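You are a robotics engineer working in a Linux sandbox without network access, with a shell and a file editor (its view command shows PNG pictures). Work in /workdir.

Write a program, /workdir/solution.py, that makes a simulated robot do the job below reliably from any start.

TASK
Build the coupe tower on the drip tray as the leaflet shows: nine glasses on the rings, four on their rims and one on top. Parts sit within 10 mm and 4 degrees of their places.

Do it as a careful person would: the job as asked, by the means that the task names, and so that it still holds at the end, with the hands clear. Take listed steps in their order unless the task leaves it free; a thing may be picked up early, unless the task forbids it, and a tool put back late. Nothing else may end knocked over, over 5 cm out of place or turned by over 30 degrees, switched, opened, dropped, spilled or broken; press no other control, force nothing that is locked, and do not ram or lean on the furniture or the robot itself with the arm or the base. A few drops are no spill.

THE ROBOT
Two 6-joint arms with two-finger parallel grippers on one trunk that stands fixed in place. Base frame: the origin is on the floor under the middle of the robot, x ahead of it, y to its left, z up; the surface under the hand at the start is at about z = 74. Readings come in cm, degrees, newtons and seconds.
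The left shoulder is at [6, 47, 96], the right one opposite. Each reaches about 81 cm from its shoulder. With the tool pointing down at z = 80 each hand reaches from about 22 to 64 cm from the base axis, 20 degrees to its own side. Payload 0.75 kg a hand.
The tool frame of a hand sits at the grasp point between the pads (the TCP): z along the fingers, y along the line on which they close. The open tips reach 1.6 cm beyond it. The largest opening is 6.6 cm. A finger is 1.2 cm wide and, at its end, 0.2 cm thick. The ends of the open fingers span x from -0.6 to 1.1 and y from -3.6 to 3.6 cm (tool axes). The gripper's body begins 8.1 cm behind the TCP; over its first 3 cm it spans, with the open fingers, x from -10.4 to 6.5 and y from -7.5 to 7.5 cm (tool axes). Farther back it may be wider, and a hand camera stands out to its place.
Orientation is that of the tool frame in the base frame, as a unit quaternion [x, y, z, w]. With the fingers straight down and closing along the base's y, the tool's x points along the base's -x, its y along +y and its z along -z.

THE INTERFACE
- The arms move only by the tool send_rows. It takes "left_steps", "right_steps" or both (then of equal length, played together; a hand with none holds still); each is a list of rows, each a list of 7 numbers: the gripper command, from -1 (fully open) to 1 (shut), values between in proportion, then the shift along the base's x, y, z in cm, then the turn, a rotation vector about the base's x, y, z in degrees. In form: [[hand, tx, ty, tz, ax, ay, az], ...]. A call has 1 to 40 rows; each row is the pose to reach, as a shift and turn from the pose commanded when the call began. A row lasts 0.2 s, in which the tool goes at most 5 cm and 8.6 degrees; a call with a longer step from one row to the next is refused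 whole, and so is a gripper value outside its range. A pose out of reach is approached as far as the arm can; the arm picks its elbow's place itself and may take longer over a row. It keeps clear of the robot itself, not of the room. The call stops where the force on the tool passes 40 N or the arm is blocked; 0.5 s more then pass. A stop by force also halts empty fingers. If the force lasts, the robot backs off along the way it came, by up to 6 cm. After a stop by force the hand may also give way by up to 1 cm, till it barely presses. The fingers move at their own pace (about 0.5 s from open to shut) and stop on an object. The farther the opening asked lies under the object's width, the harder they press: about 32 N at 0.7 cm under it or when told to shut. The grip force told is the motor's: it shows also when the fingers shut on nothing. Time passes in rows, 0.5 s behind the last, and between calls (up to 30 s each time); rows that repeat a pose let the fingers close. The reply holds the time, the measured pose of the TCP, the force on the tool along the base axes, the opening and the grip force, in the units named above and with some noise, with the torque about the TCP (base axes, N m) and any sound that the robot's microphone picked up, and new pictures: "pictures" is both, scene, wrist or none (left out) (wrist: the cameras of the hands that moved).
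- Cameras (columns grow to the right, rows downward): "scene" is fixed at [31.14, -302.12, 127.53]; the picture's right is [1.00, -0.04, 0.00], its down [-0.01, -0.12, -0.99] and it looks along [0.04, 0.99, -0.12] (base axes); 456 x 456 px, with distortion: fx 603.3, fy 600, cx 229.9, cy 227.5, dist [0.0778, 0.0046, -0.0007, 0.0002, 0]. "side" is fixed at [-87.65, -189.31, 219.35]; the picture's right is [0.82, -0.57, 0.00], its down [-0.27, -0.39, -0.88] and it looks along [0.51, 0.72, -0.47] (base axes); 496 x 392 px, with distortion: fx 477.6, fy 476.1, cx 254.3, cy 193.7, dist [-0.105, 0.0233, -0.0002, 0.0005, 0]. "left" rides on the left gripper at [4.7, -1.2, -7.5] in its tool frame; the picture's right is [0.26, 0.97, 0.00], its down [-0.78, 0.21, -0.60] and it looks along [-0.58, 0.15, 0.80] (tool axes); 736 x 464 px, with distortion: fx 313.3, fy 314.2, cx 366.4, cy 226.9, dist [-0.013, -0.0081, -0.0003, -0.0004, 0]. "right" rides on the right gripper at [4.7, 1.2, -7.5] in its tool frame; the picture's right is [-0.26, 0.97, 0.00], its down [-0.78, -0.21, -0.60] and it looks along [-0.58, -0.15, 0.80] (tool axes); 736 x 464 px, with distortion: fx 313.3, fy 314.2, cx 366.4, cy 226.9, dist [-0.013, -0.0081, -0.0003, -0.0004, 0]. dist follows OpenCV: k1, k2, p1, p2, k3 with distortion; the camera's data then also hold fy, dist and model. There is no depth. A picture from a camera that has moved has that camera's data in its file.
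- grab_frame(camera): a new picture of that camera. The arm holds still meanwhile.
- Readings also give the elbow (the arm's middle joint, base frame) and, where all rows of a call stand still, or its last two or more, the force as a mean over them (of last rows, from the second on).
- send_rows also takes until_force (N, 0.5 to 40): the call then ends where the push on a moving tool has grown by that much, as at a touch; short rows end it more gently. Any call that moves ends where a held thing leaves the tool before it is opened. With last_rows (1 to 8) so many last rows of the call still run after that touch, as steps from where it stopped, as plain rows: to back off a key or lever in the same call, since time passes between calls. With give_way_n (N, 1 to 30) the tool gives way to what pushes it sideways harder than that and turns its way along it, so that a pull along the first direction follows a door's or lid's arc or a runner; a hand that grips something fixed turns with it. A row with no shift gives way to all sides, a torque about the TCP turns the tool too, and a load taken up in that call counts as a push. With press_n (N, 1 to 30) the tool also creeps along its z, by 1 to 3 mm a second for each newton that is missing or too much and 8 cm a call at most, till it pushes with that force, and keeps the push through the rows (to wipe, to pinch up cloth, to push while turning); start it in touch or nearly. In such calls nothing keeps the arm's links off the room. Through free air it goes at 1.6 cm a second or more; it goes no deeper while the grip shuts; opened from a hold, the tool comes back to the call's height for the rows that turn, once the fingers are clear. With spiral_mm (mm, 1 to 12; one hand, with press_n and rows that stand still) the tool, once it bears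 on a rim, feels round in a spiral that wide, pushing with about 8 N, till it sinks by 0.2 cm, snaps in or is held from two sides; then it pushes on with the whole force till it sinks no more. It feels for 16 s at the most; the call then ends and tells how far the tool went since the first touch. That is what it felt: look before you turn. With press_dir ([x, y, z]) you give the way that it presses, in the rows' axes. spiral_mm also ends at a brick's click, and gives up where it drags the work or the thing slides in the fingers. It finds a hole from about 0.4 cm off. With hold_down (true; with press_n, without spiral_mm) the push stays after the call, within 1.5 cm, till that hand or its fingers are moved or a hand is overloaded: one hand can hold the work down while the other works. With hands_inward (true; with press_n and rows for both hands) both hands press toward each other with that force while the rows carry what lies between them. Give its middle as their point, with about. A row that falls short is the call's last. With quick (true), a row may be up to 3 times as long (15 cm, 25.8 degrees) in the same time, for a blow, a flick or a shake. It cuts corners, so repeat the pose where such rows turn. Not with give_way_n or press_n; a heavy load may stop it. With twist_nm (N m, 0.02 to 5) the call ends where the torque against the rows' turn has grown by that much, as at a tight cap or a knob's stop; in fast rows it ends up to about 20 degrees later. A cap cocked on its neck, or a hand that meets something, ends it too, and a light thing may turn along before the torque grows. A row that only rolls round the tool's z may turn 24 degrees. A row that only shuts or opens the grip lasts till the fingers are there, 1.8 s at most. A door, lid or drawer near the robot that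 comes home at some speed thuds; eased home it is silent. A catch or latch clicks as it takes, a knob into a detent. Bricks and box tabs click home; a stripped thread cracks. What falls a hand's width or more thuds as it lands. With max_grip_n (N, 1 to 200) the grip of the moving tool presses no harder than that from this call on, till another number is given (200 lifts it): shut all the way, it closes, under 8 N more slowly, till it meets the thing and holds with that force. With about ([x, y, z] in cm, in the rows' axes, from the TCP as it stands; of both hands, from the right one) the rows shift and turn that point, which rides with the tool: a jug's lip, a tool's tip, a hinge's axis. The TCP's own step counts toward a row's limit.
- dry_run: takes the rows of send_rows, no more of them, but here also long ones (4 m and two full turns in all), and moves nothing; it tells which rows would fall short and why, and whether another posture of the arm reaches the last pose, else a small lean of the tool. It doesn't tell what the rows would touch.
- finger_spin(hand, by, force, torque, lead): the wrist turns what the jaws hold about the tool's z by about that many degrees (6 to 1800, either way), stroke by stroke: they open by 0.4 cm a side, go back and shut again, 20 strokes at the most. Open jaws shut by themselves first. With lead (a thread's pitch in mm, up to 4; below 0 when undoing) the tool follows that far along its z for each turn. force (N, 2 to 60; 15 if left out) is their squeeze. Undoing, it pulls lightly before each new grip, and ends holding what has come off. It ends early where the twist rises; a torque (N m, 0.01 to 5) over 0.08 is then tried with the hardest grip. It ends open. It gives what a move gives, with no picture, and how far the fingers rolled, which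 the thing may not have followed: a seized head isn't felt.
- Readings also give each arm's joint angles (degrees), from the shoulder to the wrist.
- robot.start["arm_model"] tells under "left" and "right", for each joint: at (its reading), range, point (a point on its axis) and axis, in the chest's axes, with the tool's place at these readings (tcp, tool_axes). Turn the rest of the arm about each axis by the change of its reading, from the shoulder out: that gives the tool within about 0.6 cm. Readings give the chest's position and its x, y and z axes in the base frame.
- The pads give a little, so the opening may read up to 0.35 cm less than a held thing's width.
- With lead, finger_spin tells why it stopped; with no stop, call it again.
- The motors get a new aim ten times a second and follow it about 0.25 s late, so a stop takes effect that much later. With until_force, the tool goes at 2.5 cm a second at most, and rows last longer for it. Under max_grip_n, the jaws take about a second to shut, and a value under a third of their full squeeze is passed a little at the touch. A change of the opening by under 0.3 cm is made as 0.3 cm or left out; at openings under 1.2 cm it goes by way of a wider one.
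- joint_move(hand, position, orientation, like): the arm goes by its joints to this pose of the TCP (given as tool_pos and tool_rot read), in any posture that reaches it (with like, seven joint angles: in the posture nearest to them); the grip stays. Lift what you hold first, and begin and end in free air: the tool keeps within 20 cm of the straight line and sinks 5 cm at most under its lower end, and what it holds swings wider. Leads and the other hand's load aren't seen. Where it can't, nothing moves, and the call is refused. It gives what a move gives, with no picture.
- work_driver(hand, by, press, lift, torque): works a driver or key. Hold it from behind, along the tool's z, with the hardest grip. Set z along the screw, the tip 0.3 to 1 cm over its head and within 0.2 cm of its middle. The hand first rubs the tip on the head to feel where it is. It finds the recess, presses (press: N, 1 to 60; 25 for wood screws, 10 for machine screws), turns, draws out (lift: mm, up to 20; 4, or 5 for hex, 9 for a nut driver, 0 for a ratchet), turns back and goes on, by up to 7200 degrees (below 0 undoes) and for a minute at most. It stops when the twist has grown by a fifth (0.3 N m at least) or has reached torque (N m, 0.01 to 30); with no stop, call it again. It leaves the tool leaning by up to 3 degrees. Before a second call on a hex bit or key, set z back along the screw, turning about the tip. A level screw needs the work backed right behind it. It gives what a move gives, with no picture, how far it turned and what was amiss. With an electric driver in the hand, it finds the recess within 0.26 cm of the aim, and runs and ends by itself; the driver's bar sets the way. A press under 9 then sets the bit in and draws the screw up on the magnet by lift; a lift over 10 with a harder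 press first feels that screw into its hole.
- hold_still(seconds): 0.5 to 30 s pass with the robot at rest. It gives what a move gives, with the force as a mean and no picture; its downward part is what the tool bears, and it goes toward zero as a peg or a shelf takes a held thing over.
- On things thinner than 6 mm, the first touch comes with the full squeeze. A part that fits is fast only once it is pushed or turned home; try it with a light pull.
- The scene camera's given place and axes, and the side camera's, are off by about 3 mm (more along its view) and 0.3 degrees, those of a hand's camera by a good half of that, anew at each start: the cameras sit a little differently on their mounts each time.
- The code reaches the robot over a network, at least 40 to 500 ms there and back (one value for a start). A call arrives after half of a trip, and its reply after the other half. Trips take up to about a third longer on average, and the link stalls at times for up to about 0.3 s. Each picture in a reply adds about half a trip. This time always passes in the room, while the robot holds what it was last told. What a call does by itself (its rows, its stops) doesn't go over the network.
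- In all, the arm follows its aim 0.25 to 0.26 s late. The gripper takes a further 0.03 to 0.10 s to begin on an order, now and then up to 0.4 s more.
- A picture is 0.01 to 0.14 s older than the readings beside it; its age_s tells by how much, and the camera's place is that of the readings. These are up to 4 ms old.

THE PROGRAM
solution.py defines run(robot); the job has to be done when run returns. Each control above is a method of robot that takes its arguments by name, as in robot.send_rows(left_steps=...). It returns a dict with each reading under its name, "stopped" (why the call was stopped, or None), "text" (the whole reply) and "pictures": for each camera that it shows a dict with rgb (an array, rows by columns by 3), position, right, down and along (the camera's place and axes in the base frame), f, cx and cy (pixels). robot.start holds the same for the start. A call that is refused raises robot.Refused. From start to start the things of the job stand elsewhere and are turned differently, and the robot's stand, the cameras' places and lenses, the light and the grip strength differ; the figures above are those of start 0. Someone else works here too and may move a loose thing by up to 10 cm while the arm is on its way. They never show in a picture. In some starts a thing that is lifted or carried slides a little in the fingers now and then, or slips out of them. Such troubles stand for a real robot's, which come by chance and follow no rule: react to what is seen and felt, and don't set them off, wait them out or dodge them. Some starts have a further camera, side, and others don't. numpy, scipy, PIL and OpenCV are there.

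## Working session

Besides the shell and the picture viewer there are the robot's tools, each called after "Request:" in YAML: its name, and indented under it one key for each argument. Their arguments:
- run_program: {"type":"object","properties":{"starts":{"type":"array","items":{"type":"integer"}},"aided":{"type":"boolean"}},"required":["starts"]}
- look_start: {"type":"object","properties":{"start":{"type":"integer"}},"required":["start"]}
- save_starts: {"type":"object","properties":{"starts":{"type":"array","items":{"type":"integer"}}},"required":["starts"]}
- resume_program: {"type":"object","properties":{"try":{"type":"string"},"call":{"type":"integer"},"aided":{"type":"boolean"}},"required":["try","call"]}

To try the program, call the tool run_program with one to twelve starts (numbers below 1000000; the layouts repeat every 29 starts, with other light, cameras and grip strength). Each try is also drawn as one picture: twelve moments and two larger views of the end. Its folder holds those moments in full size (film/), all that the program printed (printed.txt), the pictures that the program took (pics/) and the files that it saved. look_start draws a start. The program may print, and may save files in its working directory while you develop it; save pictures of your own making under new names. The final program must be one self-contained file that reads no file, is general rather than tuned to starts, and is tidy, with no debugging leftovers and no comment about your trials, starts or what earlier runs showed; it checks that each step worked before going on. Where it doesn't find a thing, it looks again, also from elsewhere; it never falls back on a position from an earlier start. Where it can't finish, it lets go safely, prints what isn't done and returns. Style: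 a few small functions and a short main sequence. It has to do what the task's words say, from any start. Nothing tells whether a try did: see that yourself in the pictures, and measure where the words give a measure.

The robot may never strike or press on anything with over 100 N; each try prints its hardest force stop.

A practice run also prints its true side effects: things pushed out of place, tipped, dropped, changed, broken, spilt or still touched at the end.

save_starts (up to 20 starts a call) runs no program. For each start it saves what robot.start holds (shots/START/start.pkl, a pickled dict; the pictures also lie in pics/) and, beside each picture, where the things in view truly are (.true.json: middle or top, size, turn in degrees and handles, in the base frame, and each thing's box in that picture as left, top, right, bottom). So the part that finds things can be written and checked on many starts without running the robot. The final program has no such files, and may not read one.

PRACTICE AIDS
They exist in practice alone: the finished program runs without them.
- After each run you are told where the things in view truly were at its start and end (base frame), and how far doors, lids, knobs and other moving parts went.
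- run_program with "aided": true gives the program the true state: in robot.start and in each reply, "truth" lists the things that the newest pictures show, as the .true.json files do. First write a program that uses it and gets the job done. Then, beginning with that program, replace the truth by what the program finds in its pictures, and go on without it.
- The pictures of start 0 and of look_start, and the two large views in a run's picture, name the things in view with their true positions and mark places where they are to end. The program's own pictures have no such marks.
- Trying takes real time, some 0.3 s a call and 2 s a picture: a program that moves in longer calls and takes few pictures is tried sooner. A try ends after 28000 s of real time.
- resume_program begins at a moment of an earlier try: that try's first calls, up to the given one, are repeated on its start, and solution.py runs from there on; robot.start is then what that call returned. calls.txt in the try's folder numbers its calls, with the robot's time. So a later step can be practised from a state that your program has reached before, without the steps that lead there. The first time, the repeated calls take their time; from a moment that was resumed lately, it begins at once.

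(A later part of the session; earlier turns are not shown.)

```bash
cd /workdir; cat src/40_arm.py src/50_survey.py
```

```text
# ---------------------------------------------------------------- the arms

# Expected size of an arm's errors: joint offsets, shoulder shift, camera shift and turn, sag, stand tilt.
ERROR_SPREAD = np.r_[np.full(6, 3 * DEG), 3, 3, 1.5, np.full(3, 0.15), np.full(3, 0.25 * DEG),
                     np.full(3, 0.5 * DEG), np.full(2, 0.2 * DEG)]
# Half the lag that friction leaves between each joint and its command.
USUAL_PLAY = np.array([0.15, 1.15, 0.42, 0.25, 0.15, 0.2]) * DEG


def joint_errors(q, errors):
    """What has to be added to the joints' readings: fixed offsets and the sag under the arm's weight."""
    fore = np.sin(q[..., 1] + q[..., 2])
    loads = [0 * fore, np.sin(q[..., 1]) + 0.6 * fore, fore, 0 * fore, np.sin(q[..., 1] + q[..., 2] + q[..., 4]), 0 * fore]
    return errors[:6] + np.stack(loads, -1) * [0, errors[15], errors[16], 0, errors[17], 0]


class Arm:
    """One arm, moved in true coordinates: its errors and its joints' friction are allowed for."""

    def __init__(self, robot, name):
        self.robot, self.name = robot, name
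        self.side = 1 if name == 'left' else -1
        self.shoulder = np.array(robot.start['arm_model'][name]['point'][1]) + np.round(robot.start['chest position'], 1)
        self.errors, self.sightings = np.zeros(len(ERROR_SPREAD)), []
        self.take(robot.start)
        position, axes = self.read_pose
        camera, camera_axes = self.camera_as_read(robot.start['pictures'][name])
        self.mount = axes.T @ (camera - position), axes.T @ camera_axes
        self.opening = FULL_OPENING
        self.play = np.stack([np.zeros(6), USUAL_PLAY], 1)
        self.play_cov = np.array([np.diag([0.3 * DEG, 0.4 * b]) ** 2 for b in USUAL_PLAY])
        self.command, self.slack = self.q, np.zeros(6)

    def take(self, reply):
        self.read_pose = (np.array(reply[self.name + '_tool_pos']),
                          Rotation.from_quat(reply[self.name + '_tool_rot']).as_matrix())
        self.q = inverse(self.read_pose[0] - self.shoulder, self.read_pose[1])
        self.width = reply[self.name + '_width']

    @staticmethod
    def camera_as_read(picture):
        axes = np.column_stack([picture['right'], picture['down'], picture['along']])
        return np.array(picture['position'], float), Rotation.from_matrix(axes).as_matrix()

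    def tool(self, q=None, errors=None):
        """The true pose of the tool at these joint readings."""
        q, errors = self.q if q is None else q, self.errors if errors is None else errors
        position, axes = forward(q + joint_errors(q, errors))
        stand = turn([*errors[18:20], 0])
        return self.shoulder + errors[6:9] + position @ stand.T, stand @ axes

    def camera(self, q, errors):
        position, axes = self.tool(q, errors)
        return position + axes @ (self.mount[0] + errors[9:12]), axes @ turn(errors[12:15]) @ self.mount[1]

    def joints(self, position, axes):
        """The joint readings at which the tool truly has this pose."""
        stand = turn([*self.errors[18:20], 0])
        q = inverse((position - self.shoulder - self.errors[6:9]) @ stand, stand.T @ axes)
        return q - joint_errors(q - self.errors[:6], self.errors)

    def look(self):
        picture = self.robot.grab_frame(camera=self.name)['pictures'][self.name]
        camera, camera_axes = self.camera_as_read(picture)
        axes = camera_axes @ self.mount[1].T
        q = inverse(camera - axes @ self.mount[0] - self.shoulder, axes)
        return View(picture, q, self.camera(q, self.errors), self.tool(q), self.width)

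    def calibrate(self, view, seen, information, tray):
        """Takes in a view in which the tray, whose pose is known, was seen at another."""
        blur = np.diag(np.r_[np.full(3, 0.03), np.full(3, 0.06 * DEG)] ** 2)
        weight = np.linalg.cholesky(np.linalg.inv(np.linalg.inv(information) + blur)).T
        self.sightings.append((view.q, view.axes.T @ (seen[0] - view.position), view.axes.T @ seen[1], *tray, weight))
        q, local, local_axes, middles, tray_axes, weights = map(np.array, zip(*self.sightings))

        def misses(errors):
            position, axes = self.camera(q, errors)
            miss = np.c_[position + apply(axes, local) - middles, turn_between(axes @ local_axes, tray_axes)]
            return np.r_[apply(weights, miss).ravel(), errors / ERROR_SPREAD]

        self.errors = least_squares(misses, self.errors, x_scale=ERROR_SPREAD, loss='soft_l1', f_scale=3).x

    def resync(self):
        """Makes the commanded pose known by commanding the present one outright."""
        position, axes = self.read_pose
        self.command, self.slack = self.q, np.zeros(6)
        try:
            self.take(self.robot.joint_move(hand=self.name, position=position.tolist(),
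                                            orientation=Rotation.from_matrix(axes).as_quat().tolist()))
        except self.robot.Refused:
            self.play_cov[:, 0, 0] += DEG ** 2

    def send(self, commands):
        """Plays joint commands as rows, one each."""
        position, axes = forward(self.command)
        positions, all_axes = forward(np.array(commands))
        rows = np.c_[np.full(len(commands), 1 - 2 * self.opening / FULL_OPENING), positions - position,
                     turn_between(all_axes, axes) / DEG]
        reply = self.robot.send_rows(**{self.name + '_steps': rows.tolist()})
        self.command = commands[-1]
        self.take(reply)
        if reply['stopped']:
            self.resync()
            raise Trouble(f'the {self.name} arm stopped: {reply["stopped"]}')

    def follow(self, path, pace=3.0):
        """Goes through joint postures at pace cm a row, each command leading its joint by the play."""
        start, commands = self.q, [self.command]
        for old, new in zip([self.q, *path], path):
            count = row_count(old, new, pace)
            for q in np.linspace(old, new, count + 1)[1:]:
                self.slack = np.clip(self.slack + (new - old) / count / (0.1 * DEG), -1, 1)
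                command = q + self.play[:, 0] + self.play[:, 1] * self.slack
                commands += list(np.linspace(commands[-1], command, row_count(commands[-1], command, 4.4) + 1)[1:])
        commands = commands[1:] + commands[-1:]
        for first in range(0, len(commands), 40):
            self.send(commands[first:first + 40])
        self.learn_play(np.abs(self.q - start).max())

    def learn_play(self, travel):
        """A small Kalman filter for each joint: command - reading = offset + play * slack."""
        for i, (slack, cov) in enumerate(zip(self.slack, self.play_cov)):
            cov += np.diag([0.03 * DEG + 0.01 * travel, USUAL_PLAY[i] * (0.02 + 0.1 * travel)]) ** 2
            h = np.array([1, slack])
            gain = cov @ h / (h @ cov @ h + (0.06 * DEG) ** 2)
            self.play[i] += gain * (self.command[i] - self.q[i] - h @ self.play[i])
            cov -= np.outer(gain, h @ cov)
        self.play[:, 1] = np.clip(self.play[:, 1], 0.3 * USUAL_PLAY, 2 * USUAL_PLAY)

    def line(self, position, axes, pace=2.0):
        """Moves the tool straight to a pose."""
        start, start_axes = self.tool()
        shares = np.linspace(0, 1, 2 + int(length(position - start) / 2))[1:, None]
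        self.follow(self.joints(start + shares * (position - start),
                                turn(shares * turn_between(axes, start_axes)) @ start_axes), pace)

    @property
    def holds(self):
        return self.opening == 0 and self.width > 0.1

    def fingers(self, opening):
        self.opening = opening
        self.send([self.command] * 3)


def row_count(q0, q1, pace):
    """How many rows a move between two postures takes at pace cm and 1.7 * pace degrees a row."""
    positions, axes = forward(np.linspace(q0, q1, 5))
    longest = max(length(np.diff(positions, axis=0)).max(), length(turn_between(axes[1:], axes[:-1])).max() / DEG / 1.7)
    return max(1, int(np.ceil(4 * longest / pace)))


# ---------------------------------------------------------------- looking round

def posture_to_see(arm, point, height, swing=0.0, roll=0.0, lean=0.0):
    """A posture whose camera, about height above a point, has it in the part clear of the fingers."""
    toward = point - arm.shoulder
    heading = np.arctan2(toward[1], toward[0]) + swing
    leans, pulls = (a.ravel() for a in np.meshgrid(np.arange(-20, 51, 5) * DEG, np.arange(0, 21, 2.0)))
    axes = about_z(heading) @ about_y(np.pi - leans) @ about_z(roll)
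    ray = axes @ arm.mount[1] @ unit(np.array([0, -0.33, 1]))
    position = point + ray * height / ray[:, 2:] - axes @ arm.mount[0] - pulls[:, None] * unit(toward * [1, 1, 0])
    q = arm.joints(position, axes)
    cost = np.abs(leans - lean) / DEG + 3 * pulls + 50 * np.maximum(10 - joint_margin(q) / DEG, 0)
    return q[cost.argmin()]


def rise(arm, z):
    """Lifts the tool straight up to z, drawing it in as far as its reach asks."""
    position, axes = arm.tool()
    if position[2] < z - 1:
        inward = unit((arm.shoulder - position) * [1, 1, 0])
        goals = [*position[:2], z] + np.arange(0, 20, 1.0)[:, None] * inward
        arm.line(goals[np.argmax(arm.joints(goals, axes)[:, 2] > 22 * DEG)], axes, 3.0)


def park(arm):
    """Draws the arm back, high over its own side of the table."""
    arm.follow([np.array([-15 * arm.side, -2, 88, 0, 85, 0]) * DEG], 4.0)


def find_tray(arm):
    """Looks over the table till all nine rings are seen; returns the tray's middle and axes."""
    spots = [np.array([x, y, MAT_Z]) for x, y in ((45, 0), (55, 0), (35, 0), (45, 18), (45, -18), (60, 15), (60, -15))]
    for spot in spots:
        for _ in range(3):
            arm.follow([posture_to_see(arm, spot, 32, lean=10 * DEG)], 4.0)
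            view = arm.look()
            middle, axes, _, shares = fit_tray(view, *search_tray(view, spot, 22))
            if shares.min() > 0.4:
                return np.array([*middle[:2], MAT_Z]), about_z(np.arctan2(axes[1, 0], axes[0, 0]))
            if shares.mean() < 0.25:
                break
            spot = np.array([*middle[:2], MAT_Z])
    raise Trouble('the drip tray was not found')


def calibrate(arm, tray):
    """Views the empty tray from many postures, from which the arm learns its errors."""
    views = [(32, 0, 0, 10), (28, 20, 50, 15), (23, -15, 95, 25), (32, 10, 130, 10), (23, 25, 80, 35), (25, -25, 20, 30),
             (23, 10, -40, 10), (34, -20, -90, 25), (24, 15, -100, 30), (26, 0, -80, 10)]
    for height, swing, roll, lean in views:
        arm.follow([posture_to_see(arm, tray[0], height, swing * DEG, roll * DEG, lean * DEG)], 4.0)
        view = arm.look()
        guess = search_tray(view, tray[0], 3.5) if len(arm.sightings) < 3 else tray
        middle, axes, information, shares = fit_tray(view, *guess)
        if shares.sum() > 3:
            arm.calibrate(view, (middle, axes), information, tray)
    if len(arm.sightings) < 6:
        raise Trouble(f'the {arm.name} arm did not see the rings often enough')
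```

```bash
cd /workdir; cat src/60_plan.py src/70_build.py
```

```text
# ---------------------------------------------------------------- planning

# The leaflet's order, as row (far first), column and layer.
STEPS = [(row, column, 0) for row in (1, 0, -1) for column in (0, 1, -1)]
STEPS += [(row, column, 1) for row in (0.5, -0.5) for column in (0.5, -0.5)] + [(0, 0, 2)]
PITCH = RING_PITCH + 0.2                   # leaves a little more air between the bowls
CARRY_Z = MAT_Z + 2 * HEIGHT + 2.5         # a carried rim: its foot clears the coupes that stand
PINCH_OPENING = 2.3


class Table:
    """What stands where: the tray (middle, axes), the spare coupes' rims and, by step, those in the tower."""

    def __init__(self):
        self.tray, self.spare, self.tower = None, [], {}

    def place(self, step, pitch=PITCH):
        row, column, layer = STEPS[step]
        return self.tray[0] + self.tray[1] @ [row * pitch, column * pitch, (layer + 1) * HEIGHT]

    def from_tray(self, points):
        return (points - self.tray[0]) @ self.tray[1]

    def rims_but(self, point):
        rims = self.spare + [rim.middle for rim in self.tower.values()]
        return np.array([rim for rim in rims if length(rim - point) > 4]).reshape(-1, 3)

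    def sits_well(self, step, strictly):
        rim = self.tower[step]
        if strictly and length((rim.middle - self.place(step))[:2]) > 0.42:
            return False
        return length(rim.middle - self.place(step, RING_PITCH)) < 0.9 and rim.tilt < 3.5 * DEG


class Grip:
    """The tool's pose against an upright coupe, measured from the middle of its rim."""

    def __init__(self, offset, axes):
        self.offset, self.axes = offset, axes

    def pose(self, rim, yaw, back=0.0):
        spin = about_z(yaw)
        return rim + apply(spin, self.offset - np.multiply.outer(back, self.axes[:, 2])), spin @ self.axes


def pinch(arm, lean):
    """One finger inside the bowl's wall and one outside, leaning along the rim."""
    out, slope = np.array([0.0, -arm.side, 0.0]), WALL_SLOPE * np.cos(lean) ** 2
    down = -UP * np.cos(slope) - out * np.sin(slope)
    y = -arm.side * (out * np.cos(slope) - UP * np.sin(slope))
    z = down * np.cos(lean) - np.array([np.sin(lean), 0, 0])
    axes = np.column_stack([np.cross(y, z), y, z])
    return Grip(out * WALL_RADIUS + down * 0.7 - axes @ [0.2, 0, 0.9], axes)


def hand_points():
    """Points on the hand (tool frame) and the room that each should keep."""
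    fingers = np.vstack([np.linspace(FINGER[0], FINGER[1], 6), FINGER[2:4]]).reshape(-1, 3) + [0, PINCH_OPENING / 2, 0]
    rail = [[x, y, -8.1] for x in (-3, 3) for y in (2.5, 5, 7.5)]
    cameras = [[x, y, z] for x, z in ((-6, -8.1), (-8.9, -8.1), (-10.4, -9.5), (-10.4, -13), (6.5, -8.1), (5.3, -6.8)) for y in (0, 2.3)]
    wrist = [[x, 3.5, z] for x in (-4, 4) for z in (-14, -19, -24)]
    half = np.vstack([fingers, rail, cameras, wrist])
    points = np.vstack([half, half * [1, -1, 1]])
    return points, np.clip(1.0 - 0.2 * points[:, 2], 1.0, 2.5)


HAND_POINTS, HAND_ROOM = hand_points()


def awkwardness(arm, table, rim, position, axes):
    """What speaks against tool poses at the coupe with this rim: joint limits, other coupes, the leaflet."""
    margin = joint_margin(arm.joints(position, axes)) / DEG
    cost = np.maximum(12 - margin, 0) ** 2 / 10 + 1000 * (margin < 0)
    points = position[..., None, :] + HAND_POINTS @ np.swapaxes(axes, -1, -2)
    others = table.rims_but(rim)
    others = others[length(others[:, None, :2] - position.reshape(-1, 3)[:, :2]).min(1, initial=99) < 24]
    apart = points[..., None, :] - others
    gap = np.hypot(np.maximum(length(apart[..., :2]) - BOWL_RADIUS, 0), np.maximum(apart[..., 2], 0)).min(-1, initial=9)
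    squeeze = np.maximum(1 - gap / HAND_ROOM, 0).max(-1)
    cost += 60 * squeeze ** 2 + 1000 * (squeeze > 0.8)
    local, own = table.from_tray(points), table.from_tray(rim)
    into_leaflet = np.minimum(np.minimum(local[..., 0] - 13 - 0.15 * local[..., 2], 29 - local[..., 2]),
                              min(abs(own[1]), 40) - np.abs(local[..., 1]) if own[0] > 13 else 9)
    return cost + np.maximum(into_leaflet, 0).max(-1) ** 2 / 2


class Move:
    """One coupe's way from where it stands to its place, with the handiest turn of the hand at both ends."""

    def __init__(self, arm, table, step, rim, lean):
        self.arm, self.table, self.rim, self.grip = arm, table, rim, pinch(arm, lean)
        self.place = table.place(step)
        self.free_side = table.tray[1] @ unit(np.array([-1, np.sign(STEPS[step][1]) or arm.side, 0]))
        self.is_nudge = length(rim - self.place) < 3
        self.carry_z = max(CARRY_Z, self.place[2] + 3)
        self.yaw, self.cost = self.best_yaw(rim, rim + UP * (1 if self.is_nudge else CARRY_Z - rim[2]))

    def best_yaw(self, rim, above):
        """The yaw at which the hand can best go in and out at a rim, and hold the coupe above it."""
        toward = rim - self.arm.shoulder
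        yaws = np.arctan2(toward[1], toward[0]) + np.arange(-140, 141, 7)[:, None] * DEG
        rims, backs = np.array([rim, rim, rim, rim, above]), np.array([0, 2, 5, 9, 0])
        costs = awkwardness(self.arm, self.table, rim, *self.grip.pose(rims, yaws, backs)).max(1)
        costs = ndimage.uniform_filter1d(np.minimum(costs, 30), 3) / 2 + costs + np.linspace(-1, 1, len(costs)) ** 2
        return yaws[costs.argmin(), 0], costs.min()

    def gate(self, z):
        """A point in front of the leaflet, on the way from the coupe to the shoulder."""
        toward = (self.arm.shoulder - self.rim) * [1, 1, 0]
        return np.array([*self.rim[:2], z]) + toward * max(self.rim[0] - self.table.tray[0][0] - 2, 0) / -toward[0]

    def route(self):
        """Rims and yaws from above the coupe's spot to beside its place, and what speaks against them."""
        if self.is_nudge:
            return self.place[None] + UP, np.array([self.yaw]), 0
        entry = np.array([*(self.place + 4 * self.free_side)[:2], self.carry_z])
        yaw, cost = self.best_yaw(self.place, entry)
        corners = [[*self.rim[:2], CARRY_Z, self.yaw], [*self.gate(self.carry_z), self.yaw], [*entry, yaw],
                   [*(self.place + 1.2 * self.free_side + 3 * UP), yaw]]
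        path = np.vstack([corners[0]] + [np.linspace(a, b, 2 + int(length(np.subtract(b, a) * [1, 1, 1, 20]) / 3))[1:]
                                         for a, b in zip(corners, corners[1:])])
        poses = self.grip.pose(path[:, :3], path[:, 3])
        q = self.arm.joints(*poses)
        cost += np.maximum(12 - joint_margin(q).min() / DEG, 0) ** 2 / 20 + 1000 * (joint_margin(q).min() < -3 * DEG)
        return path[:, :3], path[:, 3], cost + 1000 * (np.abs(np.diff(q, axis=0)).max() > 50 * DEG)


def plan(arms, table, step, rims):
    """The handiest move of one of these coupes to a step's place. Each arm serves its own side if it can."""
    row, column, layer = STEPS[step]
    nearer = 1 if table.tray[0][1] > 0 else -1
    side = np.sign(column) or (nearer if row == 1 or layer == 2 else -nearer)
    best = (900, None)
    for arm in sorted(arms, key=lambda arm: arm.side != side):
        for rim in rims:
            aside = table.from_tray(rim)[1] * arm.side
            ease = min(abs(aside) - 16, 3 * (60 - length((rim - arm.shoulder)[:2])))
            rank = 100 * (arm.side != side) + 100 * (aside < -10) + ease / 2
            for lean in (0, -12, 12, -22, 22, -30, -37):
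                if rank + (lean / 16) ** 2 < best[0]:
                    move = Move(arm, table, step, rim, lean * DEG)
                    cost = rank + (lean / 16) ** 2 + move.cost
                    cost += move.route()[2] if cost < best[0] else 0
                    if cost < best[0]:
                        best = (cost, move)
    if best[1] is None:
        raise Trouble('no coupe can be brought to the next place')
    return best[1]

# ---------------------------------------------------------------- taking stock

def look_at(arm, point, height, roll=0):
    arm.follow([posture_to_see(arm, point, height, roll=roll * arm.side * DEG)], 4.0)
    return arm.look()


def survey(arms, table, roll=0):
    """Looks over the table, from more and more places, till all the coupes are accounted for."""
    usual = [(-8, 24), (8, 24), (22, 28), (18, 42), (4, 40), (-10, 40)]
    further = [(8, 6), (-6, 6), (-20, 4), (-18, 20), (0, 18), (14, 18), (14, 34), (30, 38), (10, 52), (-4, 52), (-18, 36), (0, 32)]
    rims = []
    for spots, more_roll in ((usual, 0), (further, 0), (usual + further, 50)):
        for arm in arms:
            for x, y in spots:
                view = look_at(arm, table.tray[0] + [x, y * arm.side, HEIGHT], 28, roll + more_roll)
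                rims += search_rims(view, TABLE_Z + HEIGHT)
            park(arm)
        known = [rim.middle for rim in table.tower.values()]
        for rim in sorted(rims, key=lambda rim: -rim.traced):
            if all(length((rim.middle - other)[:2]) > 5 for other in known):
                known.append(rim.middle)
        table.spare = known[len(table.tower):len(STEPS)]
        if len(known) >= len(STEPS):
            return
    raise Trouble(f'only {len(known)} coupes were found standing')


def inspect(arm, table, last):
    """Measures the coupes of one layer, up to this step; says whether they are all there."""
    steps = [step for step in range(max(table.tower, default=0) + 2)
             if (step in table.tower or step == last) and STEPS[step][2] == STEPS[last][2]]
    seen = {}
    for roll in (0, 50, -50):
        for target in steps[::-1]:
            if target not in seen:
                view = look_at(arm, table.place(target), 22, roll)
                for step in set(steps) - set(seen):
                    rim = (best_rim if step == target else fit_rim)(view, table.place(step), spread=LOOSE)
                    if rim.found and rim.in_view > 0.7 and abs(rim.middle[2] - table.place(step)[2]) < 1:
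                        seen[step] = rim
    park(arm)
    table.tower = {step: rim for step, rim in table.tower.items() if step not in steps} | seen
    return len(seen) == len(steps)


# ---------------------------------------------------------------- moving a coupe

def pick_up(move):
    """Closes in on the coupe by sight and pinches its wall."""
    arm = move.arm
    arm.fingers(PINCH_OPENING)
    arm.follow([arm.joints(*move.grip.pose(move.gate(max(move.rim[2], CARRY_Z - 7)), move.yaw, 9))], 4.0)
    for back in (9, 4, 2.2, 0.7, 0):
        arm.line(*move.grip.pose(move.rim, move.yaw, back), 3.0 if back > 3 else 1.0)
        if back != 0.7:
            rim = best_rim(arm.look(), move.rim)
            if not rim.found or length(rim.middle - move.rim) > (1.5 if back else 0.6):
                raise Trouble('a coupe is not where it was')
            move.rim = rim.middle
    arm.fingers(0)
    if not arm.holds:
        raise Trouble('the fingers shut on nothing')


def measure_grip(move, is_new=False):
    """Sees how the coupe sits in the fingers just now."""
    view = move.arm.look()
    position, axes = view.tool
    glass = axes @ move.grip.axes.T
    middle = position - glass @ move.grip.offset
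    held, slid = fit_rim(view, middle, glass, HELD_FAST), best_rim(view, middle, glass, SLID)
    rim = slid if is_new or slid.traced > held.traced + 0.08 else held
    if rim.found:
        move.grip = Grip(rim.axes.T @ (position - rim.middle), rim.axes.T @ axes)
    elif not move.arm.holds:
        raise Trouble('the coupe has left the fingers')


def carry(move):
    """Lifts the coupe and brings it to just above its place; returns the hand's yaw there."""
    arm = move.arm
    position, axes = arm.tool()
    arm.line(position + UP * (0.8 if move.is_nudge else 2), axes, 1.0)
    measure_grip(move, is_new=True)
    if not move.is_nudge:
        arm.line(*move.grip.pose(np.array([*move.rim[:2], CARRY_Z]), move.yaw))
        measure_grip(move)
    rims, yaws, _ = move.route()
    arm.follow(arm.joints(*move.grip.pose(rims, yaws)))
    return yaws[-1]


def lower(move, place, yaw):
    """Eases the coupe down, coming in from the free side, till its foot touches."""
    for height in (1.2, 0.4, -0.1):
        measure_grip(move)
        move.arm.line(*move.grip.pose(place + UP * height + move.free_side * 0.35 * max(height, 0), yaw), 0.8)
    measure_grip(move)
    position, axes = move.grip.pose(place - 0.1 * UP, yaw)
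    if length(position - move.arm.tool()[0]) > 0.4:
        move.arm.line(position, axes, 0.8)


def let_go(arm):
    """Opens the fingers and draws them out along their length."""
    arm.fingers(PINCH_OPENING)
    position, axes = arm.tool()
    for back, pace in ((1.0, 0.8), (3, 1.0), (9, 3.0)):
        arm.line(position - back * axes[:, 2], axes, pace)


def give_up(move):
    """Takes a coupe that is still held back to where it stood, and gets the hand clear."""
    arm = move.arm
    if arm.holds:
        rims, yaws, _ = move.route()
        path = arm.joints(*move.grip.pose(rims, yaws))
        arm.follow(path[length(path - arm.q).argmin()::-1])
        arm.line(*move.grip.pose(move.rim + UP * (1 if move.is_nudge else 3), move.yaw))
        lower(move, move.rim, move.yaw)
    if arm.tool()[0][2] < move.carry_z - 4 or arm.holds:
        let_go(arm)


def bring(move):
    """Makes one move; says whether it went through."""
    try:
        pick_up(move)
        lower(move, move.place, carry(move))
        let_go(move.arm)
        return True
    except Trouble as trouble:
        print(f'Trying again: {trouble}.')
        give_up(move)
        park(move.arm)
        return False


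# ---------------------------------------------------------------- the job

def prepare(arms, table):
    for arm in arms:
        arm.resync()
        rise(arm, 102)
        park(arm)
    table.tray = find_tray(arms[0])
    for arm in arms:
        calibrate(arm, table.tray)
        park(arm)
    survey(arms, table)


def build(arms, table):
    """Fills the places in the leaflet's order, and resets any coupe that does not sit well."""
    tries = [0] * len(STEPS)
    while wrong := [step for step in range(len(STEPS)) if step not in table.tower or not table.sits_well(step, tries[step] < 3)]:
        step = wrong[0]
        if tries[step] == 6:
            raise Trouble(f'coupe {step + 1} could not be set in its place')
        tries[step] += 1
        move = plan(arms, table, step, [table.tower[step].middle] if step in table.tower else table.spare)
        went_through = bring(move)
        table.spare = [rim for rim in table.spare if length(rim - move.rim) > 4]
        if not (inspect(move.arm, table, step) and went_through):
            survey(arms, table, roll=-20 * (tries[step] - 1) % 60)


def run(robot):
    arms, table = [Arm(robot, 'left'), Arm(robot, 'right')], Table()
    try:
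        prepare(arms, table)
        build(arms, table)
        print('The tower stands.')
    except Trouble as trouble:
        print(f'Not done: {trouble}. {len(table.tower)} of {len(STEPS)} coupes are in the tower.')
```

```bash
cd /workdir; cat dev/mock.py; cat dev/harness.py; cat dev/build.sh; cat dev/lib.py; cat dev/t6.py
```

```text
# kinematic dry run of the planner and all motions on the 29 layouts, with true obstacles
import json,glob,sys,time,pickle
src=''.join(open(f).read() for f in sorted(glob.glob('/workdir/src/*.py')))
exec(compile(src,'src','exec'))
np.set_printoptions(precision=1,suppress=True,linewidth=220)
def note(*a,**k): pass
def layout(s):
    T={}
    for f in glob.glob(f'/workdir/shots/{s}/pics/*.true.json'):
        for t in json.load(open(f))['things']: T[(t['name'],tuple(t['centre']))]=t
    T=list(T.values())
    tr=[t for t in T if t['name']=='drip tray']; tray=np.array((tr[0]['centre'][:2] if tr else [48.5,7])+[MAT_Z])
    lf=[t for t in T if t['name'].startswith('tower')]
    lf=(np.array(lf[0]['centre']),(lf[0]['yaw']+90)*DEG) if lf else (np.array([tray[0]+27,tray[1],87.3]),0)
    return tray,lf,[np.array(t['centre'][:2]+[82.9]) for t in T if t['name']=='coupe'],pickle.load(open(f'/workdir/shots/{s}/start.pkl','rb'))
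def leaf_gap(P,lf):
    l=(P-[*lf[0][:2],74])@about_z(lf[1]); x,y,z=l.T
    def seg(a,b):
        a,b=np.array(a),np.array(b); p=np.c_[x,z]; t=np.clip((p-a)@(b-a)/((b-a)@(b-a)),0,1); return length(p-a-t[:,None]*(b-a))
    d=np.minimum(seg((-9.65,0),(LT,26.5)),seg((9.65,0),(LT,26.5)))
    d[(z<26.5)&(x>-9.65+(LT+9.65)*z/26.5)&(x<9.65+(LT-9.65)*z/26.5)]=0
    return np.hypot(d,np.maximum(abs(y)-21,0)).min()
LT=2.0
def cyl_gap(P,rims):
    if not len(rims): return 99
    a=P[:,None]-np.array(rims); r=length(a[...,:2]); z=a[...,2]
    return np.hypot(np.maximum(r-3.7,0),np.maximum(z,0)).min()
class R:
    Refused=Exception
class MArm(Arm):
    def resync(s): pass
    def fingers(s,o):
        s.opening=s.width=max(o,.35); W=s.W; p,a=s.tool()
        if o==0:
            i=int(length(np.array(W['g'])-p).argmin()); g=W['g'].pop(i); W['held']=(a.T@(g-p),a.T)
        elif W['held'] is not None:
            W['g'].append(p+a@W['held'][0]); W['held']=None
    def follow(s,path,pace=3):
        W=s.W; by=sys._getframe(1); by=by.f_back if by.f_code.co_name in('line',) else by; name=by.f_code.co_name
        if name in('look_at','park'): name+='<'+by.f_back.f_code.co_name
        for old,new in zip([s.q,*path],path):
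            n=row_count(old,new,2.0); W['rows']+=row_count(old,new,pace)
            for q in np.linspace(old,new,n+1)[1:]:
                p,a=s.tool(q); H=HAND_POINTS.copy(); f=H[:,2]>-6.7; H[f,1]+=np.sign(H[f,1])*(s.opening-PINCH_OPENING)/2
                wr=p-a[:,2]*20; el=s.shoulder+(about_z(q[0])@about_y(q[1]))[:,2]*UPPER_ARM
                P=np.vstack([p+H@a.T,np.linspace(wr,el,8)-UP*4])
                G=W['g']; near=[g for g in G if not(name in('pick_up','let_go','put_down') and length(np.cross(g-p,a[:,2]))<4.6 and (g-p)@a[:,2]>-1.5)]
                def rec(k,v):
                    if v<W['min'].get(k,(99,))[0]: W['min'][k]=(round(float(v),1),name,len([g for g in G if abs(g[:2]-W['tray'][:2]).max()<10]))
                rec('tip',cyl_gap(P[:len(H)][f],near)); rec('body',cyl_gap(np.vstack([P[:len(H)][~f],P[len(H):]]),G)); rec('leaf',leaf_gap(P,W['lf'])); rec('joint',joint_margin(q)/DEG if name not in('rise','park<run') or W['n'] else 99)
                if W['held'] is not None:
                    g=p+a@W['held'][0]; Q=np.vstack([g+circle(16)*3.7,g+circle(16)*3-UP*8.9]); rec('gleaf',leaf_gap(Q,W['lf']))
                    if length(g-W['place'])>3.2: rec('glass',cyl_gap(Q,G))
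        s.q=path[-1]
    def look(s):
        v=R(); v.tool=s.tool(); v.index=0; v.arm=s; return v
def best_rim(view,middle,axes=np.eye(3),*a,**k): return Rim(middle,axes,1,1)
fit_rim=best_rim
def search_rims(view,z,*a): return [Rim(g,np.eye(3),1,1) for g in view.arm.W['g'] if abs(g[2]-z)<1]
def calibrate_mock(arm,tray):
    for height, swing, roll, lean in [(32, 0, 0, 10), (28, 20, 50, 15), (23, -15, 95, 25), (32, 10, 130, 10), (23, 25, 80, 35), (25, -25, 20, 30),(23, 10, -40, 10), (34, -20, -90, 25), (24, 15, -100, 30), (26, 0, -80, 10)]:
        arm.follow([posture_to_see(arm, tray[0], height, swing * DEG, roll * DEG, lean * DEG)], 4.0)
def sim(s,verbose=False):
    tray,lf,G,st=layout(s); r=R(); r.start=st
    W=dict(g=list(G),held=None,lf=lf,min={},rows=0,tray=tray,n=0)
    arms=[MArm(r,n) for n in('left','right')]
    for a in arms: a.W=W; rise(a,102); park(a)
    W['n']=1
    t=Table(); t.tray=(tray,np.eye(3))
    for a in arms: calibrate_mock(a,t.tray); park(a)
    survey(arms,t); out=[]; t0=time.time()
    for step in range(len(G)):
        m=plan(arms,t,step,t.spare); W['place']=m.place
        lean=np.arcsin(-m.grip.axes[0,2])/DEG; out.append(f"{m.arm.name[0]}{lean:.0f}:{m.cost:.0f}+{m.route()[2]:.0f}")
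        pick_up(m); lower(m,m.place,carry(m)); let_go(m.arm)
        t.spare=[g for g in t.spare if length(g-m.rim)>4]; t.tower[step]=Rim(m.place,np.eye(3),1,1)
        look_at(m.arm,m.place,22); park(m.arm)
    print(s,len(G),W['rows'],round(time.time()-t0),' '.join(out)); print('   ',W['min'],flush=True)
if __name__=='__main__':
    for s in map(int,sys.argv[1:]):
        try: sim(s)
        except Trouble as e: print(s,'TROUBLE',e)

# ---- dev harness
import pickle, time
LOG = []
def note(kind, **k):
    LOG.append(dict(kind=kind, **k))
class Spy:
    def __init__(s, robot):
        s._r = robot; s.start = robot.start; s.Refused = robot.Refused; s.n = 0; s.truth = {}; s.clock = 0
    def __getattr__(s, name):
        f = getattr(s._r, name)
        def call(**k):
            r = f(**k); s.n += 1; s.last = r; s.clock = r.get('clock', s.clock)
            return r
        return call
_look, _follow, _fingers = Arm.look, Arm.follow, Arm.fingers
def _caller():
    import sys
    f = sys._getframe(2); out = []
    while f and len(out) < 3:
        out.append(f.f_code.co_name); f = f.f_back
    return out
def look(s):
    v = _look(s); r = s.robot.last; pic = dict(r['pictures'][s.name])
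    pic['rgb'] = cv2.imencode('.png', pic['rgb'])[1]
    v.index = len(LOG)
    note('look', arm=s.name, n=s.robot.n, pic=pic, q=v.q, camera=(v.position, v.axes), tool=v.tool, width=s.width, truth=r.get('truth'), errors=s.errors.copy(), mount=s.mount, shoulder=s.shoulder, by=_caller(), clock=s.robot.clock)
    return v
def follow(s, path, *a, **k):
    q0 = s.q; play = s.play.copy(); c0 = s.command
    try:
        return _follow(s, path, *a, **k)
    finally:
        note('move', arm=s.name, n=s.robot.n, q0=q0, c0=c0, path=np.array(path), q=s.q, command=s.command, slack=s.slack, play=play, err=s.tool()[0] - s.tool(path[-1])[0], tool=s.tool(), width=s.width, text=s.robot.last['text'], stopped=s.robot.last['stopped'], by=_caller(), clock=s.robot.clock)
def fingers(s, *a, **k):
    try:
        return _fingers(s, *a, **k)
    finally:
        note('fingers', arm=s.name, n=s.robot.n, q=s.q, tool=s.tool(), width=s.width, text=s.robot.last['text'], by=_caller(), clock=s.robot.clock)
Arm.look, Arm.follow, Arm.fingers = look, follow, fingers
_run = run
def run(robot):
    t = time.process_time()
    try:
        _run(Spy(robot))
    finally:
        note('end', cpu=time.process_time() - t, start={k: v for k, v in robot.start.items() if k != 'pictures'})
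        pickle.dump(LOG, open('log.pkl', 'wb'))
_find_tray, _plan, _measure, _inspect, _survey = find_tray, plan, measure_grip, inspect, survey
def find_tray(*a):
    t = _find_tray(*a); note('tray', tray=t); return t
def plan(arms, table, step, rims):
    m = _plan(arms, table, step, rims)
    note('plan', step=step, arm=m.arm.name, rim=m.rim, yaw=m.yaw, grip=(m.grip.offset, m.grip.axes), cost=m.cost, place=m.place, nudge=m.is_nudge)
    if m.is_nudge: print('nudge', step, (m.rim - m.place).round(2))
    return m
def measure_grip(move, is_new=False):
    old = move.grip; i = len(LOG)
    try:
        _measure(move, is_new)
    finally:
        new = move.grip
        note('held', look=i, old=(old.offset, old.axes), grip=(new.offset, new.axes), found=new is not old)
        foot = lambda g: g.axes.T @ (-UP * HEIGHT - g.offset)
        if new is old: print('unseen in hand, call', move.arm.robot.n)
        elif not is_new and length(foot(new) - foot(old)) > 0.3: print('slid', move.arm.robot.n, (foot(new) - foot(old)).round(2))
def inspect(arm, table, last):
    r = _inspect(arm, table, last)
    note('inspect', step=last, ok=r, tower={s: v.__dict__ for s, v in table.tower.items()})
    return r
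def survey(arms, table, **k):
    i = len(LOG)
    try:
        _survey(arms, table, **k)
    finally:
        note('survey', spare=list(table.spare)); print('survey', sum(l['kind'] == 'look' for l in LOG[i:]), 'views', len(table.spare), 'spare')
#!/bin/bash
cd /workdir; cat src/*.py dev/harness.py > solution.py; python3 -c "import ast;ast.parse(open('solution.py').read())"; wc -l solution.py
import sys,glob,pickle; sys.path.insert(0,'/workdir/dev')
src=''.join(open(f).read() for f in sorted(glob.glob('/workdir/src/*.py')))
exec(compile(src,'src','exec'))
from cam import show
np.set_printoptions(precision=2,suppress=True,linewidth=220)
def runs(n,start='*'):
    return sorted(glob.glob(f'/workdir/runs/{n:03d}_start{start}'))
def loadrun(d):
    L=pickle.load(open(d+'/log.pkl','rb')); return L
def rgb_of(l): return cv2.imdecode(l['pic']['rgb'],-1)
def view_of(l):
    pic=dict(l['pic']); pic['rgb']=rgb_of(l)
    v=View(pic,l['q'],l['camera'],l['tool'],l['width']); v.rgb=pic['rgb']; return v
def to_world(L):
    tr=[l for l in L if l['kind']=='tray'][0]['tray']
    t=[t for l in L if l['kind']=='look' and l['truth'] for t in l['truth'] if t['name']=='drip tray']
    if t: c=np.array(t[0]['centre'][:2]+[MAT_Z])
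    else: c=np.array([min((38.5,43.5,48.5,53.5),key=lambda x:abs(x-tr[0][0])),min((-3,2,7),key=lambda y:abs(y-tr[0][1])),MAT_Z])
    return lambda p: tr[0]+tr[1]@(np.array(p)-c)
def draw_rim(im,v,middle,axes,col,k=1):
    P=v.pixels(middle+(circle(40)*BAND_RADIUS-UP*BAND_DROP)@axes.T)
    for p in P:
        if abs(p).max()<3000: cv2.circle(im,tuple(((p*k+(k-1)/2)*16).astype(int)),16,col,-1,cv2.LINE_AA,4)
def draw_mask(im,v):
    cs,_=cv2.findContours((v.free<.5).astype(np.uint8),cv2.RETR_LIST,cv2.CHAIN_APPROX_NONE); cv2.drawContours(im,cs,-1,(0,255,255),1)
from lib import *
import sys
for d in runs(int(sys.argv[1]),sys.argv[2]):
    L=loadrun(d); W=to_world(L); steps=list(map(int,sys.argv[3:]))
    for i,l in enumerate(L):
        if l['kind']=='plan':
            p=l
            if p['step'] in steps: print('plan',l['step'],l['arm'],l['rim'],round(l['yaw']/DEG),round(np.arcsin(-l['grip'][1][0,2])/DEG))
        if i==0: p=dict(step=-1)
        if p['step'] not in steps: continue
        if l['kind']=='move' and l['by'][0]=='line' or l['kind']=='move' and l['by'][0]=='carry':
            print('  move',l['n'],l['by'][1] if l['by'][0]=='line' else 'route',l['tool'][0],'err',l['err'],'dq',(l['q']-l['path'][-1])/DEG,'slack',l['slack'].round(1),l['width'],l['stopped'] or '')
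        if l['kind']=='fingers': print('  fingers',l['n'],l['width'],l['tool'][0])
        if l['kind']=='held':
            k=L[l['look']]; r=l['rim']; c=r['middle']-r['axes'][:,2]*4.45
            T=[t for t in k['truth'] if t['name']=='coupe']; t=min(T,key=lambda t:length(W(t['centre'])-c))
            tl=k['tool']
            print('      held',round(r['in_view'],2),round(r['traced'],2),'centre-truth',c-W(t['centre']),'tilt',r['axes'][:2,2]/DEG,t['tilt'],'tool',tl[1].T@(r['middle']-tl[0]),tl[1].T@r['axes'][:,2],'truth-place',W(t['centre'])+UP*4.45-p['place'])
```

```bash
cd /workdir/dev; sed -i 's/s.opening=s.width=max(o,.35); W=s.W/s.opening=o; s.width=max(o,.35); W=s.W/' mock.py; nproc; time (seq 0 28 | xargs -P 4 -n 1 python3 mock.py 2>&1 | cat > /tmp/mock.txt); cat /tmp/mock.txt | cut -c1-260
```

```text
2
3 14 1402 8 r0:-0+0 l0:0+0 r0:0+0 l0:-0+0 l0:0+0 r0:0+0 l0:0+0 l-22:1+-0 r0:0+0 l0:0+0 r-37:3+0 l0:0+0 r0:-0+0 r0:0+0
    {'tip': (1.8, 'lower', 2), 'body': (5.8, 'pick_up', 10), 'leaf': (8.9, 'pick_up', 5), 'joint': (11.1, 'look_at<sim', 10), 'gleaf': (5.6, 'carry', 5), 'glass': (2.1, 'carry', 1)}
2 14 1390 8 r0:0+0 l0:0+0 r0:0+0 l0:0+0 l0:0+0 r0:0+0 l0:-0+0 l0:0+0 r-37:10+0 l0:0+0 r0:0+0 l0:-0+0 r0:-0+0 r0:0+0
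    {'tip': (1.8, 'lower', 2), 'body': (5.8, 'pick_up', 8), 'leaf': (8.5, 'pick_up', 8), 'joint': (11.9, 'look_at<sim', 10), 'gleaf': (4.8, 'carry', 1), 'glass': (2.1, 'carry', 1)}
1 14 1396 8 l0:-0+0 l0:0+0 r0:-0+0 r0:0+0 l0:0+0 r0:-0+0 r0:-0+0 l-12:2+0 r0:0+0 l0:0+0 r0:0+0 l0:-0+0 r0:0+0 l0:0+1
    {'tip': (2.0, 'lower', 4), 'body': (5.6, 'pick_up', 7), 'leaf': (8.4, 'pick_up', 6), 'joint': (10.3, 'look_at<survey', 0), 'gleaf': (4.3, 'lower', 2), 'glass': (2.1, 'carry', 1)}
0 14 1494 10 l0:-0+0 l0:0+0 r-22:0+1 r-30:0+0 l0:0+0 r0:0+0 r-37:5+0 l0:1+0 r0:0+0 l0:-0+0 r-30:0+0 l-37:19+1 r0:0+0 l0:-0+0
    {'tip': (1.8, 'lower', 7), 'body': (3.3, 'pick_up', 6), 'leaf': (4.5, 'pick_up', 6), 'joint': (8.3, 'carry', 11), 'gleaf': (2.3, 'carry', 6), 'glass': (2.1, 'carry', 1)}
4 14 1485 8 l0:0+0 l0:-0+0 r0:0+0 r0:0+0 l0:0+0 r0:0+0 r0:0+0 l0:1+0 r0:1+0 l0:0+0 r0:0+0 l0:0+0 r0:-0+0 l0:-0+1
    {'tip': (2.0, 'lower', 7), 'body': (6.0, 'pick_up', 4), 'leaf': (6.6, 'pick_up', 7), 'joint': (9.5, 'pick_up', 8), 'gleaf': (3.4, 'carry', 7), 'glass': (2.1, 'carry', 1)}
5 14 1387 9 l0:0+0 l0:0+0 r0:0+0 r0:0+0 l0:0+0 r0:0+0 r0:0+0 l-37:4+0 r0:1+0 l0:0+0 r0:0+0 l0:0+0 r0:0+0 l0:0+0
    {'tip': (1.8, 'lower', 4), 'body': (5.4, 'pick_up', 7), 'leaf': (5.3, 'pick_up', 7), 'joint': (10.5, 'look_at<sim', 14), 'gleaf': (2.9, 'carry', 7), 'glass': (2.1, 'carry', 1)}
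6 14 1428 9 l0:0+0 l0:0+0 r-37:12+0 r-30:0+0 l0:0+0 r0:0+0 r0:0+0 l0:0+0 r0:-0+0 l0:0+0 r-30:0+0 l0:0+0 r0:0+0 l-37:42+7
    {'tip': (1.8, 'lower', 7), 'body': (3.2, 'lower', 2), 'leaf': (3.6, 'pick_up', 13), 'joint': (0.6, 'carry', 13), 'gleaf': (5.4, 'lower', 2), 'glass': (2.1, 'carry', 1)}
7 14 1375 8 l0:0+0 l0:0+0 r0:0+0 r0:0+0 l0:-0+0 r0:0+0 r0:0+0 l0:0+0 r-22:1+0 l-12:4+0 r0:0+0 l0:-0+0 r0:0+0 l0:0+0
    {'tip': (1.8, 'lower', 4), 'body': (6.3, 'pick_up', 3), 'leaf': (7.2, 'pick_up', 9), 'joint': (10.3, 'look_at<sim', 14), 'gleaf': (4.0, 'carry', 3), 'glass': (2.1, 'carry', 1)}
8 14 1477 8 l0:0+0 l0:-0+0 r0:0+0 r0:0+0 l0:0+0 r0:2+0 r0:0+0 l0:2+0 r0:0+0 l0:0+0 r0:0+0 l0:0+0 r0:0+0 l0:0+1
    {'tip': (2.0, 'lower', 7), 'body': (6.0, 'pick_up', 4), 'leaf': (9.7, 'pick_up', 4), 'joint': (9.4, 'pick_up', 7), 'gleaf': (5.8, 'carry', 4), 'glass': (2.1, 'carry', 1)}
9 14 1381 8 r0:0+0 l0:0+0 r0:0+0 l0:0+0 l0:-0+0 r0:0+0 l0:0+0 l-12:2+0 r0:0+0 l0:0+0 r-22:1+0 l0:0+0 r0:0+0 r0:0+0
    {'tip': (1.8, 'lower', 2), 'body': (5.5, 'pick_up', 10), 'leaf': (9.7, 'pick_up', 10), 'joint': (10.8, 'look_at<sim', 10), 'gleaf': (4.7, 'lower', 2), 'glass': (2.1, 'carry', 1)}
10 14 1386 8 r0:0+0 l0:0+0 r0:0+0 l0:-0+0 l0:0+0 r-12:2+0 l0:0+0 l0:0+0 r0:0+0 l0:1+0 r0:0+0 l0:0+0 r0:0+0 r0:0+0
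    {'tip': (1.8, 'lower', 2), 'body': (6.1, 'pick_up', 3), 'leaf': (7.9, 'pick_up', 5), 'joint': (7.2, 'pick_up', 9), 'gleaf': (4.8, 'carry', 5), 'glass': (2.1, 'carry', 1)}
11 14 1412 9 l0:0+0 l0:0+0 r0:0+0 r0:0+0 l-12:5+0 r0:0+0 r0:0+0 l0:0+0 r0:0+0 l0:0+0 r0:1+0 l0:0+0 r0:0+0 l-37:20+0
    {'tip': (1.7, 'lower', 4), 'body': (5.8, 'pick_up', 13), 'leaf': (4.9, 'pick_up', 13), 'joint': (10.0, 'carry', 13), 'gleaf': (4.5, 'carry', 13), 'glass': (2.1, 'carry', 1)}
13 14 1452 8 l-12:3+0 l0:0+0 r0:0+0 r0:-0+0 l0:0+0 r0:1+0 r0:0+0 l0:0+0 r0:0+0 l0:-0+0 r0:0+0 l0:0+0 r0:0+0 l0:0+1
    {'tip': (2.0, 'lower', 7), 'body': (5.9, 'pick_up', 0), 'leaf': (7.6, 'pick_up', 0), 'joint': (10.0, 'pick_up', 5), 'gleaf': (4.6, 'carry', 5), 'glass': (2.1, 'carry', 1)}
12 14 1440 9 l0:-0+0 l0:-0+0 r0:0+0 r0:0+0 l0:0+0 r-12:8+0 r0:0+0 l-37:7+0 r0:0+0 l0:0+0 r0:0+0 l0:0+0 r0:0+0 l0:0+1
    {'tip': (1.9, 'lower', 5), 'body': (4.7, 'pick_up', 7), 'leaf': (7.3, 'pick_up', 7), 'joint': (9.5, 'carry', 5), 'gleaf': (4.3, 'lower', 2), 'glass': (2.1, 'carry', 1)}
14 14 1334 9 l0:0+0 l0:-0+0 r0:0+0 r0:0+0 l0:0+0 r0:0+0 r0:-0+0 l0:0+0 r0:0+0 l0:-0+0 r0:0+0 l-12:2+0 r0:0+0 l0:-0+0
    {'tip': (1.8, 'lower', 4), 'body': (6.1, 'pick_up', 11), 'leaf': (8.1, 'pick_up', 11), 'joint': (10.6, 'look_at<sim', 14), 'gleaf': (4.4, 'carry', 2), 'glass': (2.1, 'carry', 1)}
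15 14 1403 8 r0:0+0 l0:0+0 r0:0+0 l0:-0+0 l0:0+0 r0:-0+0 l-22:2+0 l0:-0+0 r0:0+0 l0:0+0 r-12:2+0 l0:-0+0 r0:0+0 r0:0+0
    {'tip': (1.8, 'lower', 2), 'body': (5.6, 'pick_up', 10), 'leaf': (9.1, 'pick_up', 4), 'joint': (10.9, 'look_at<sim', 10), 'gleaf': (5.0, 'carry', 4), 'glass': (2.1, 'carry', 1)}
16 14 1397 8 r0:0+0 l0:0+0 r0:0+0 l0:0+0 l0:-0+0 r0:0+0 l0:0+0 l-12:4+0 r0:-0+0 l0:0+0 r0:0+0 l0:0+0 r0:0+0 r0:0+0
    {'tip': (1.3, 'pick_up', 5), 'body': (6.2, 'pick_up', 5), 'leaf': (10.9, 'pick_up', 7), 'joint': (10.5, 'look_at<sim', 10), 'gleaf': (5.6, 'carry', 5), 'glass': (2.1, 'carry', 1)}
17 14 1380 8 l0:0+0 l0:-0+0 r0:0+0 r0:0+0 l0:0+0 r0:0+0 r-12:4+-0 l0:0+0 r0:-0+0 l-12:2+0 r0:0+0 l0:-0+0 r0:0+0 l0:0+0
    {'tip': (1.8, 'lower', 4), 'body': (5.6, 'pick_up', 9), 'leaf': (6.6, 'pick_up', 6), 'joint': (10.4, 'look_at<sim', 14), 'gleaf': (4.5, 'carry', 6), 'glass': (2.1, 'carry', 1)}
18 14 1400 8 r0:0+0 l0:0+0 r0:0+0 l0:0+0 l0:0+0 r0:0+0 l-12:2+0 l0:0+0 r0:0+0 l0:0+0 r-12:2+0 l0:0+0 r0:0+0 r0:0+0
    {'tip': (1.8, 'lower', 2), 'body': (5.3, 'pick_up', 10), 'leaf': (6.1, 'pick_up', 10), 'joint': (10.8, 'look_at<sim', 10), 'gleaf': (3.8, 'carry', 10), 'glass': (2.1, 'carry', 1)}
19 14 1440 11 l0:1+0 l0:0+0 r-22:-0+1 r-30:0+0 l0:0+0 r0:0+0 r0:0+0 l0:0+0 r0:-0+0 l0:-0+0 r-30:0+0 l0:0+0 r0:0+0 l0:0+0
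    {'tip': (1.8, 'lower', 7), 'body': (3.8, 'pick_up', 3), 'leaf': (9.9, 'pick_up', 0), 'joint': (10.1, 'lower', 2), 'gleaf': (5.8, 'carry', 0), 'glass': (2.1, 'carry', 1)}
20 14 1362 8 r0:0+0 l0:0+0 r0:0+0 l0:-0+0 l0:0+0 r0:0+0 l0:0+0 l0:0+0 r0:0+0 l-12:2+0 r-22:1+0 l0:0+0 r0:0+0 r0:0+0
    {'tip': (1.8, 'lower', 2), 'body': (6.1, 'pick_up', 4), 'leaf': (7.9, 'pick_up', 8), 'joint': (11.1, 'look_at<sim', 10), 'gleaf': (3.3, 'carry', 0), 'glass': (2.1, 'carry', 1)}
21 14 1394 8 l0:0+0 l0:0+0 r0:0+0 r0:0+0 l0:0+0 r0:0+0 r-12:5+-0 l0:-0+0 r0:0+0 l-22:1+-0 r0:0+0 l0:0+0 r0:0+0 l0:0+0
    {'tip': (1.8, 'lower', 4), 'body': (4.6, 'pick_up', 9), 'leaf': (6.4, 'pick_up', 9), 'joint': (10.3, 'look_at<sim', 14), 'gleaf': (3.3, 'carry', 9), 'glass': (2.1, 'carry', 1)}
23 14 1442 8 l0:0+0 l0:-0+0 r0:0+0 r0:0+0 l-12:10+0 r0:0+0 r-12:2+-0 l0:0+0 r0:0+0 l0:0+0 r0:0+0 l0:0+0 r0:0+0 l0:-0+1
    {'tip': (1.0, 'pick_up', 4), 'body': (5.5, 'pick_up', 4), 'leaf': (6.9, 'pick_up', 6), 'joint': (10.9, 'look_at<survey', 0), 'gleaf': (5.1, 'carry', 4), 'glass': (1.9, 'carry', 2)}
22 14 1436 13 l-37:0+2 l-12:0+0 r-30:0+0 r-22:-0+1 l0:0+0 r0:0+0 r0:0+0 l-37:12+3 r0:-0+0 l-22:-0+0 r-30:0+0 l0:0+0 r0:-0+0 l-30:0+0
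    {'tip': (2.3, 'lower', 10), 'body': (3.5, 'pick_up', 2), 'leaf': (3.4, 'pick_up', 7), 'joint': (3.9, 'carry', 7), 'gleaf': (0.0, 'carry', 7), 'glass': (2.1, 'carry', 1)}
24 14 1376 8 r0:-0+0 l0:0+0 r0:0+0 l0:0+0 l0:-0+0 r0:0+0 l0:0+0 l0:0+0 r-12:2+0 l-12:3+0 r0:0+0 l0:-0+0 r0:0+0 r0:2+0
    {'tip': (1.8, 'lower', 2), 'body': (6.2, 'pick_up', 1), 'leaf': (5.4, 'pick_up', 8), 'joint': (11.2, 'look_at<sim', 10), 'gleaf': (2.6, 'carry', 8), 'glass': (2.1, 'carry', 1)}
25 14 1402 8 l0:0+0 l0:0+0 r0:0+0 r0:0+0 l0:0+0 r0:0+0 r0:0+0 l0:0+0 r0:-0+-0 l-12:2+0 r0:0+0 l0:0+0 r0:0+0 l0:0+0
    {'tip': (2.0, 'lower', 4), 'body': (5.1, 'pick_up', 9), 'leaf': (8.6, 'pick_up', 9), 'joint': (7.8, 'park<sim', 0), 'gleaf': (5.7, 'lower', 1), 'glass': (2.1, 'carry', 1)}
26 14 1441 7 l0:-0+0 l0:0+0 r0:-0+0 r0:0+0 l-12:10+0 r0:0+0 r0:0+0 l0:-0+0 r0:-0+0 l0:0+0 r0:0+0 l0:0+0 r0:0+0 l0:0+1
    {'tip': (1.7, 'lower', 4), 'body': (6.1, 'pick_up', 3), 'leaf': (11.3, 'pick_up', 3), 'joint': (10.9, 'look_at<survey', 0), 'gleaf': (5.0, 'carry', 3), 'glass': (2.0, 'carry', 1)}
27 14 1411 6 r0:0+0 l0:0+0 r0:0+0 l0:0+0 l0:-0+0 r0:0+0 l0:0+0 l0:0+0 r0:0+0 l0:1+0 r0:0+0 l0:-0+0 r-22:1+-0 r0:0+0
    {'tip': (1.8, 'lower', 2), 'body': (6.0, 'pick_up', 5), 'leaf': (9.0, 'pick_up', 5), 'joint': (11.5, 'look_at<sim', 10), 'gleaf': (3.6, 'carry', 5), 'glass': (2.1, 'carry', 1)}
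28 14 1436 4 l0:0+0 l0:0+0 r0:-0+0 r0:0+0 l0:0+0 r0:0+0 r-37:6+1 l0:-0+0 r0:0+0 l0:1+0 r0:-0+0 l0:-0+0 r0:0+0 l0:0+1
    {'tip': (2.0, 'lower', 7), 'body': (5.8, 'pick_up', 6), 'leaf': (8.1, 'pick_up', 6), 'joint': (7.4, 'carry', 6), 'gleaf': (4.2, 'carry', 6), 'glass': (2.1, 'carry', 1)}
real	1m16.162s
user	2m19.263s
sys	0m8.949s
```

```bash
cd /workdir; dev/build.sh
```

```text
939 solution.py
```

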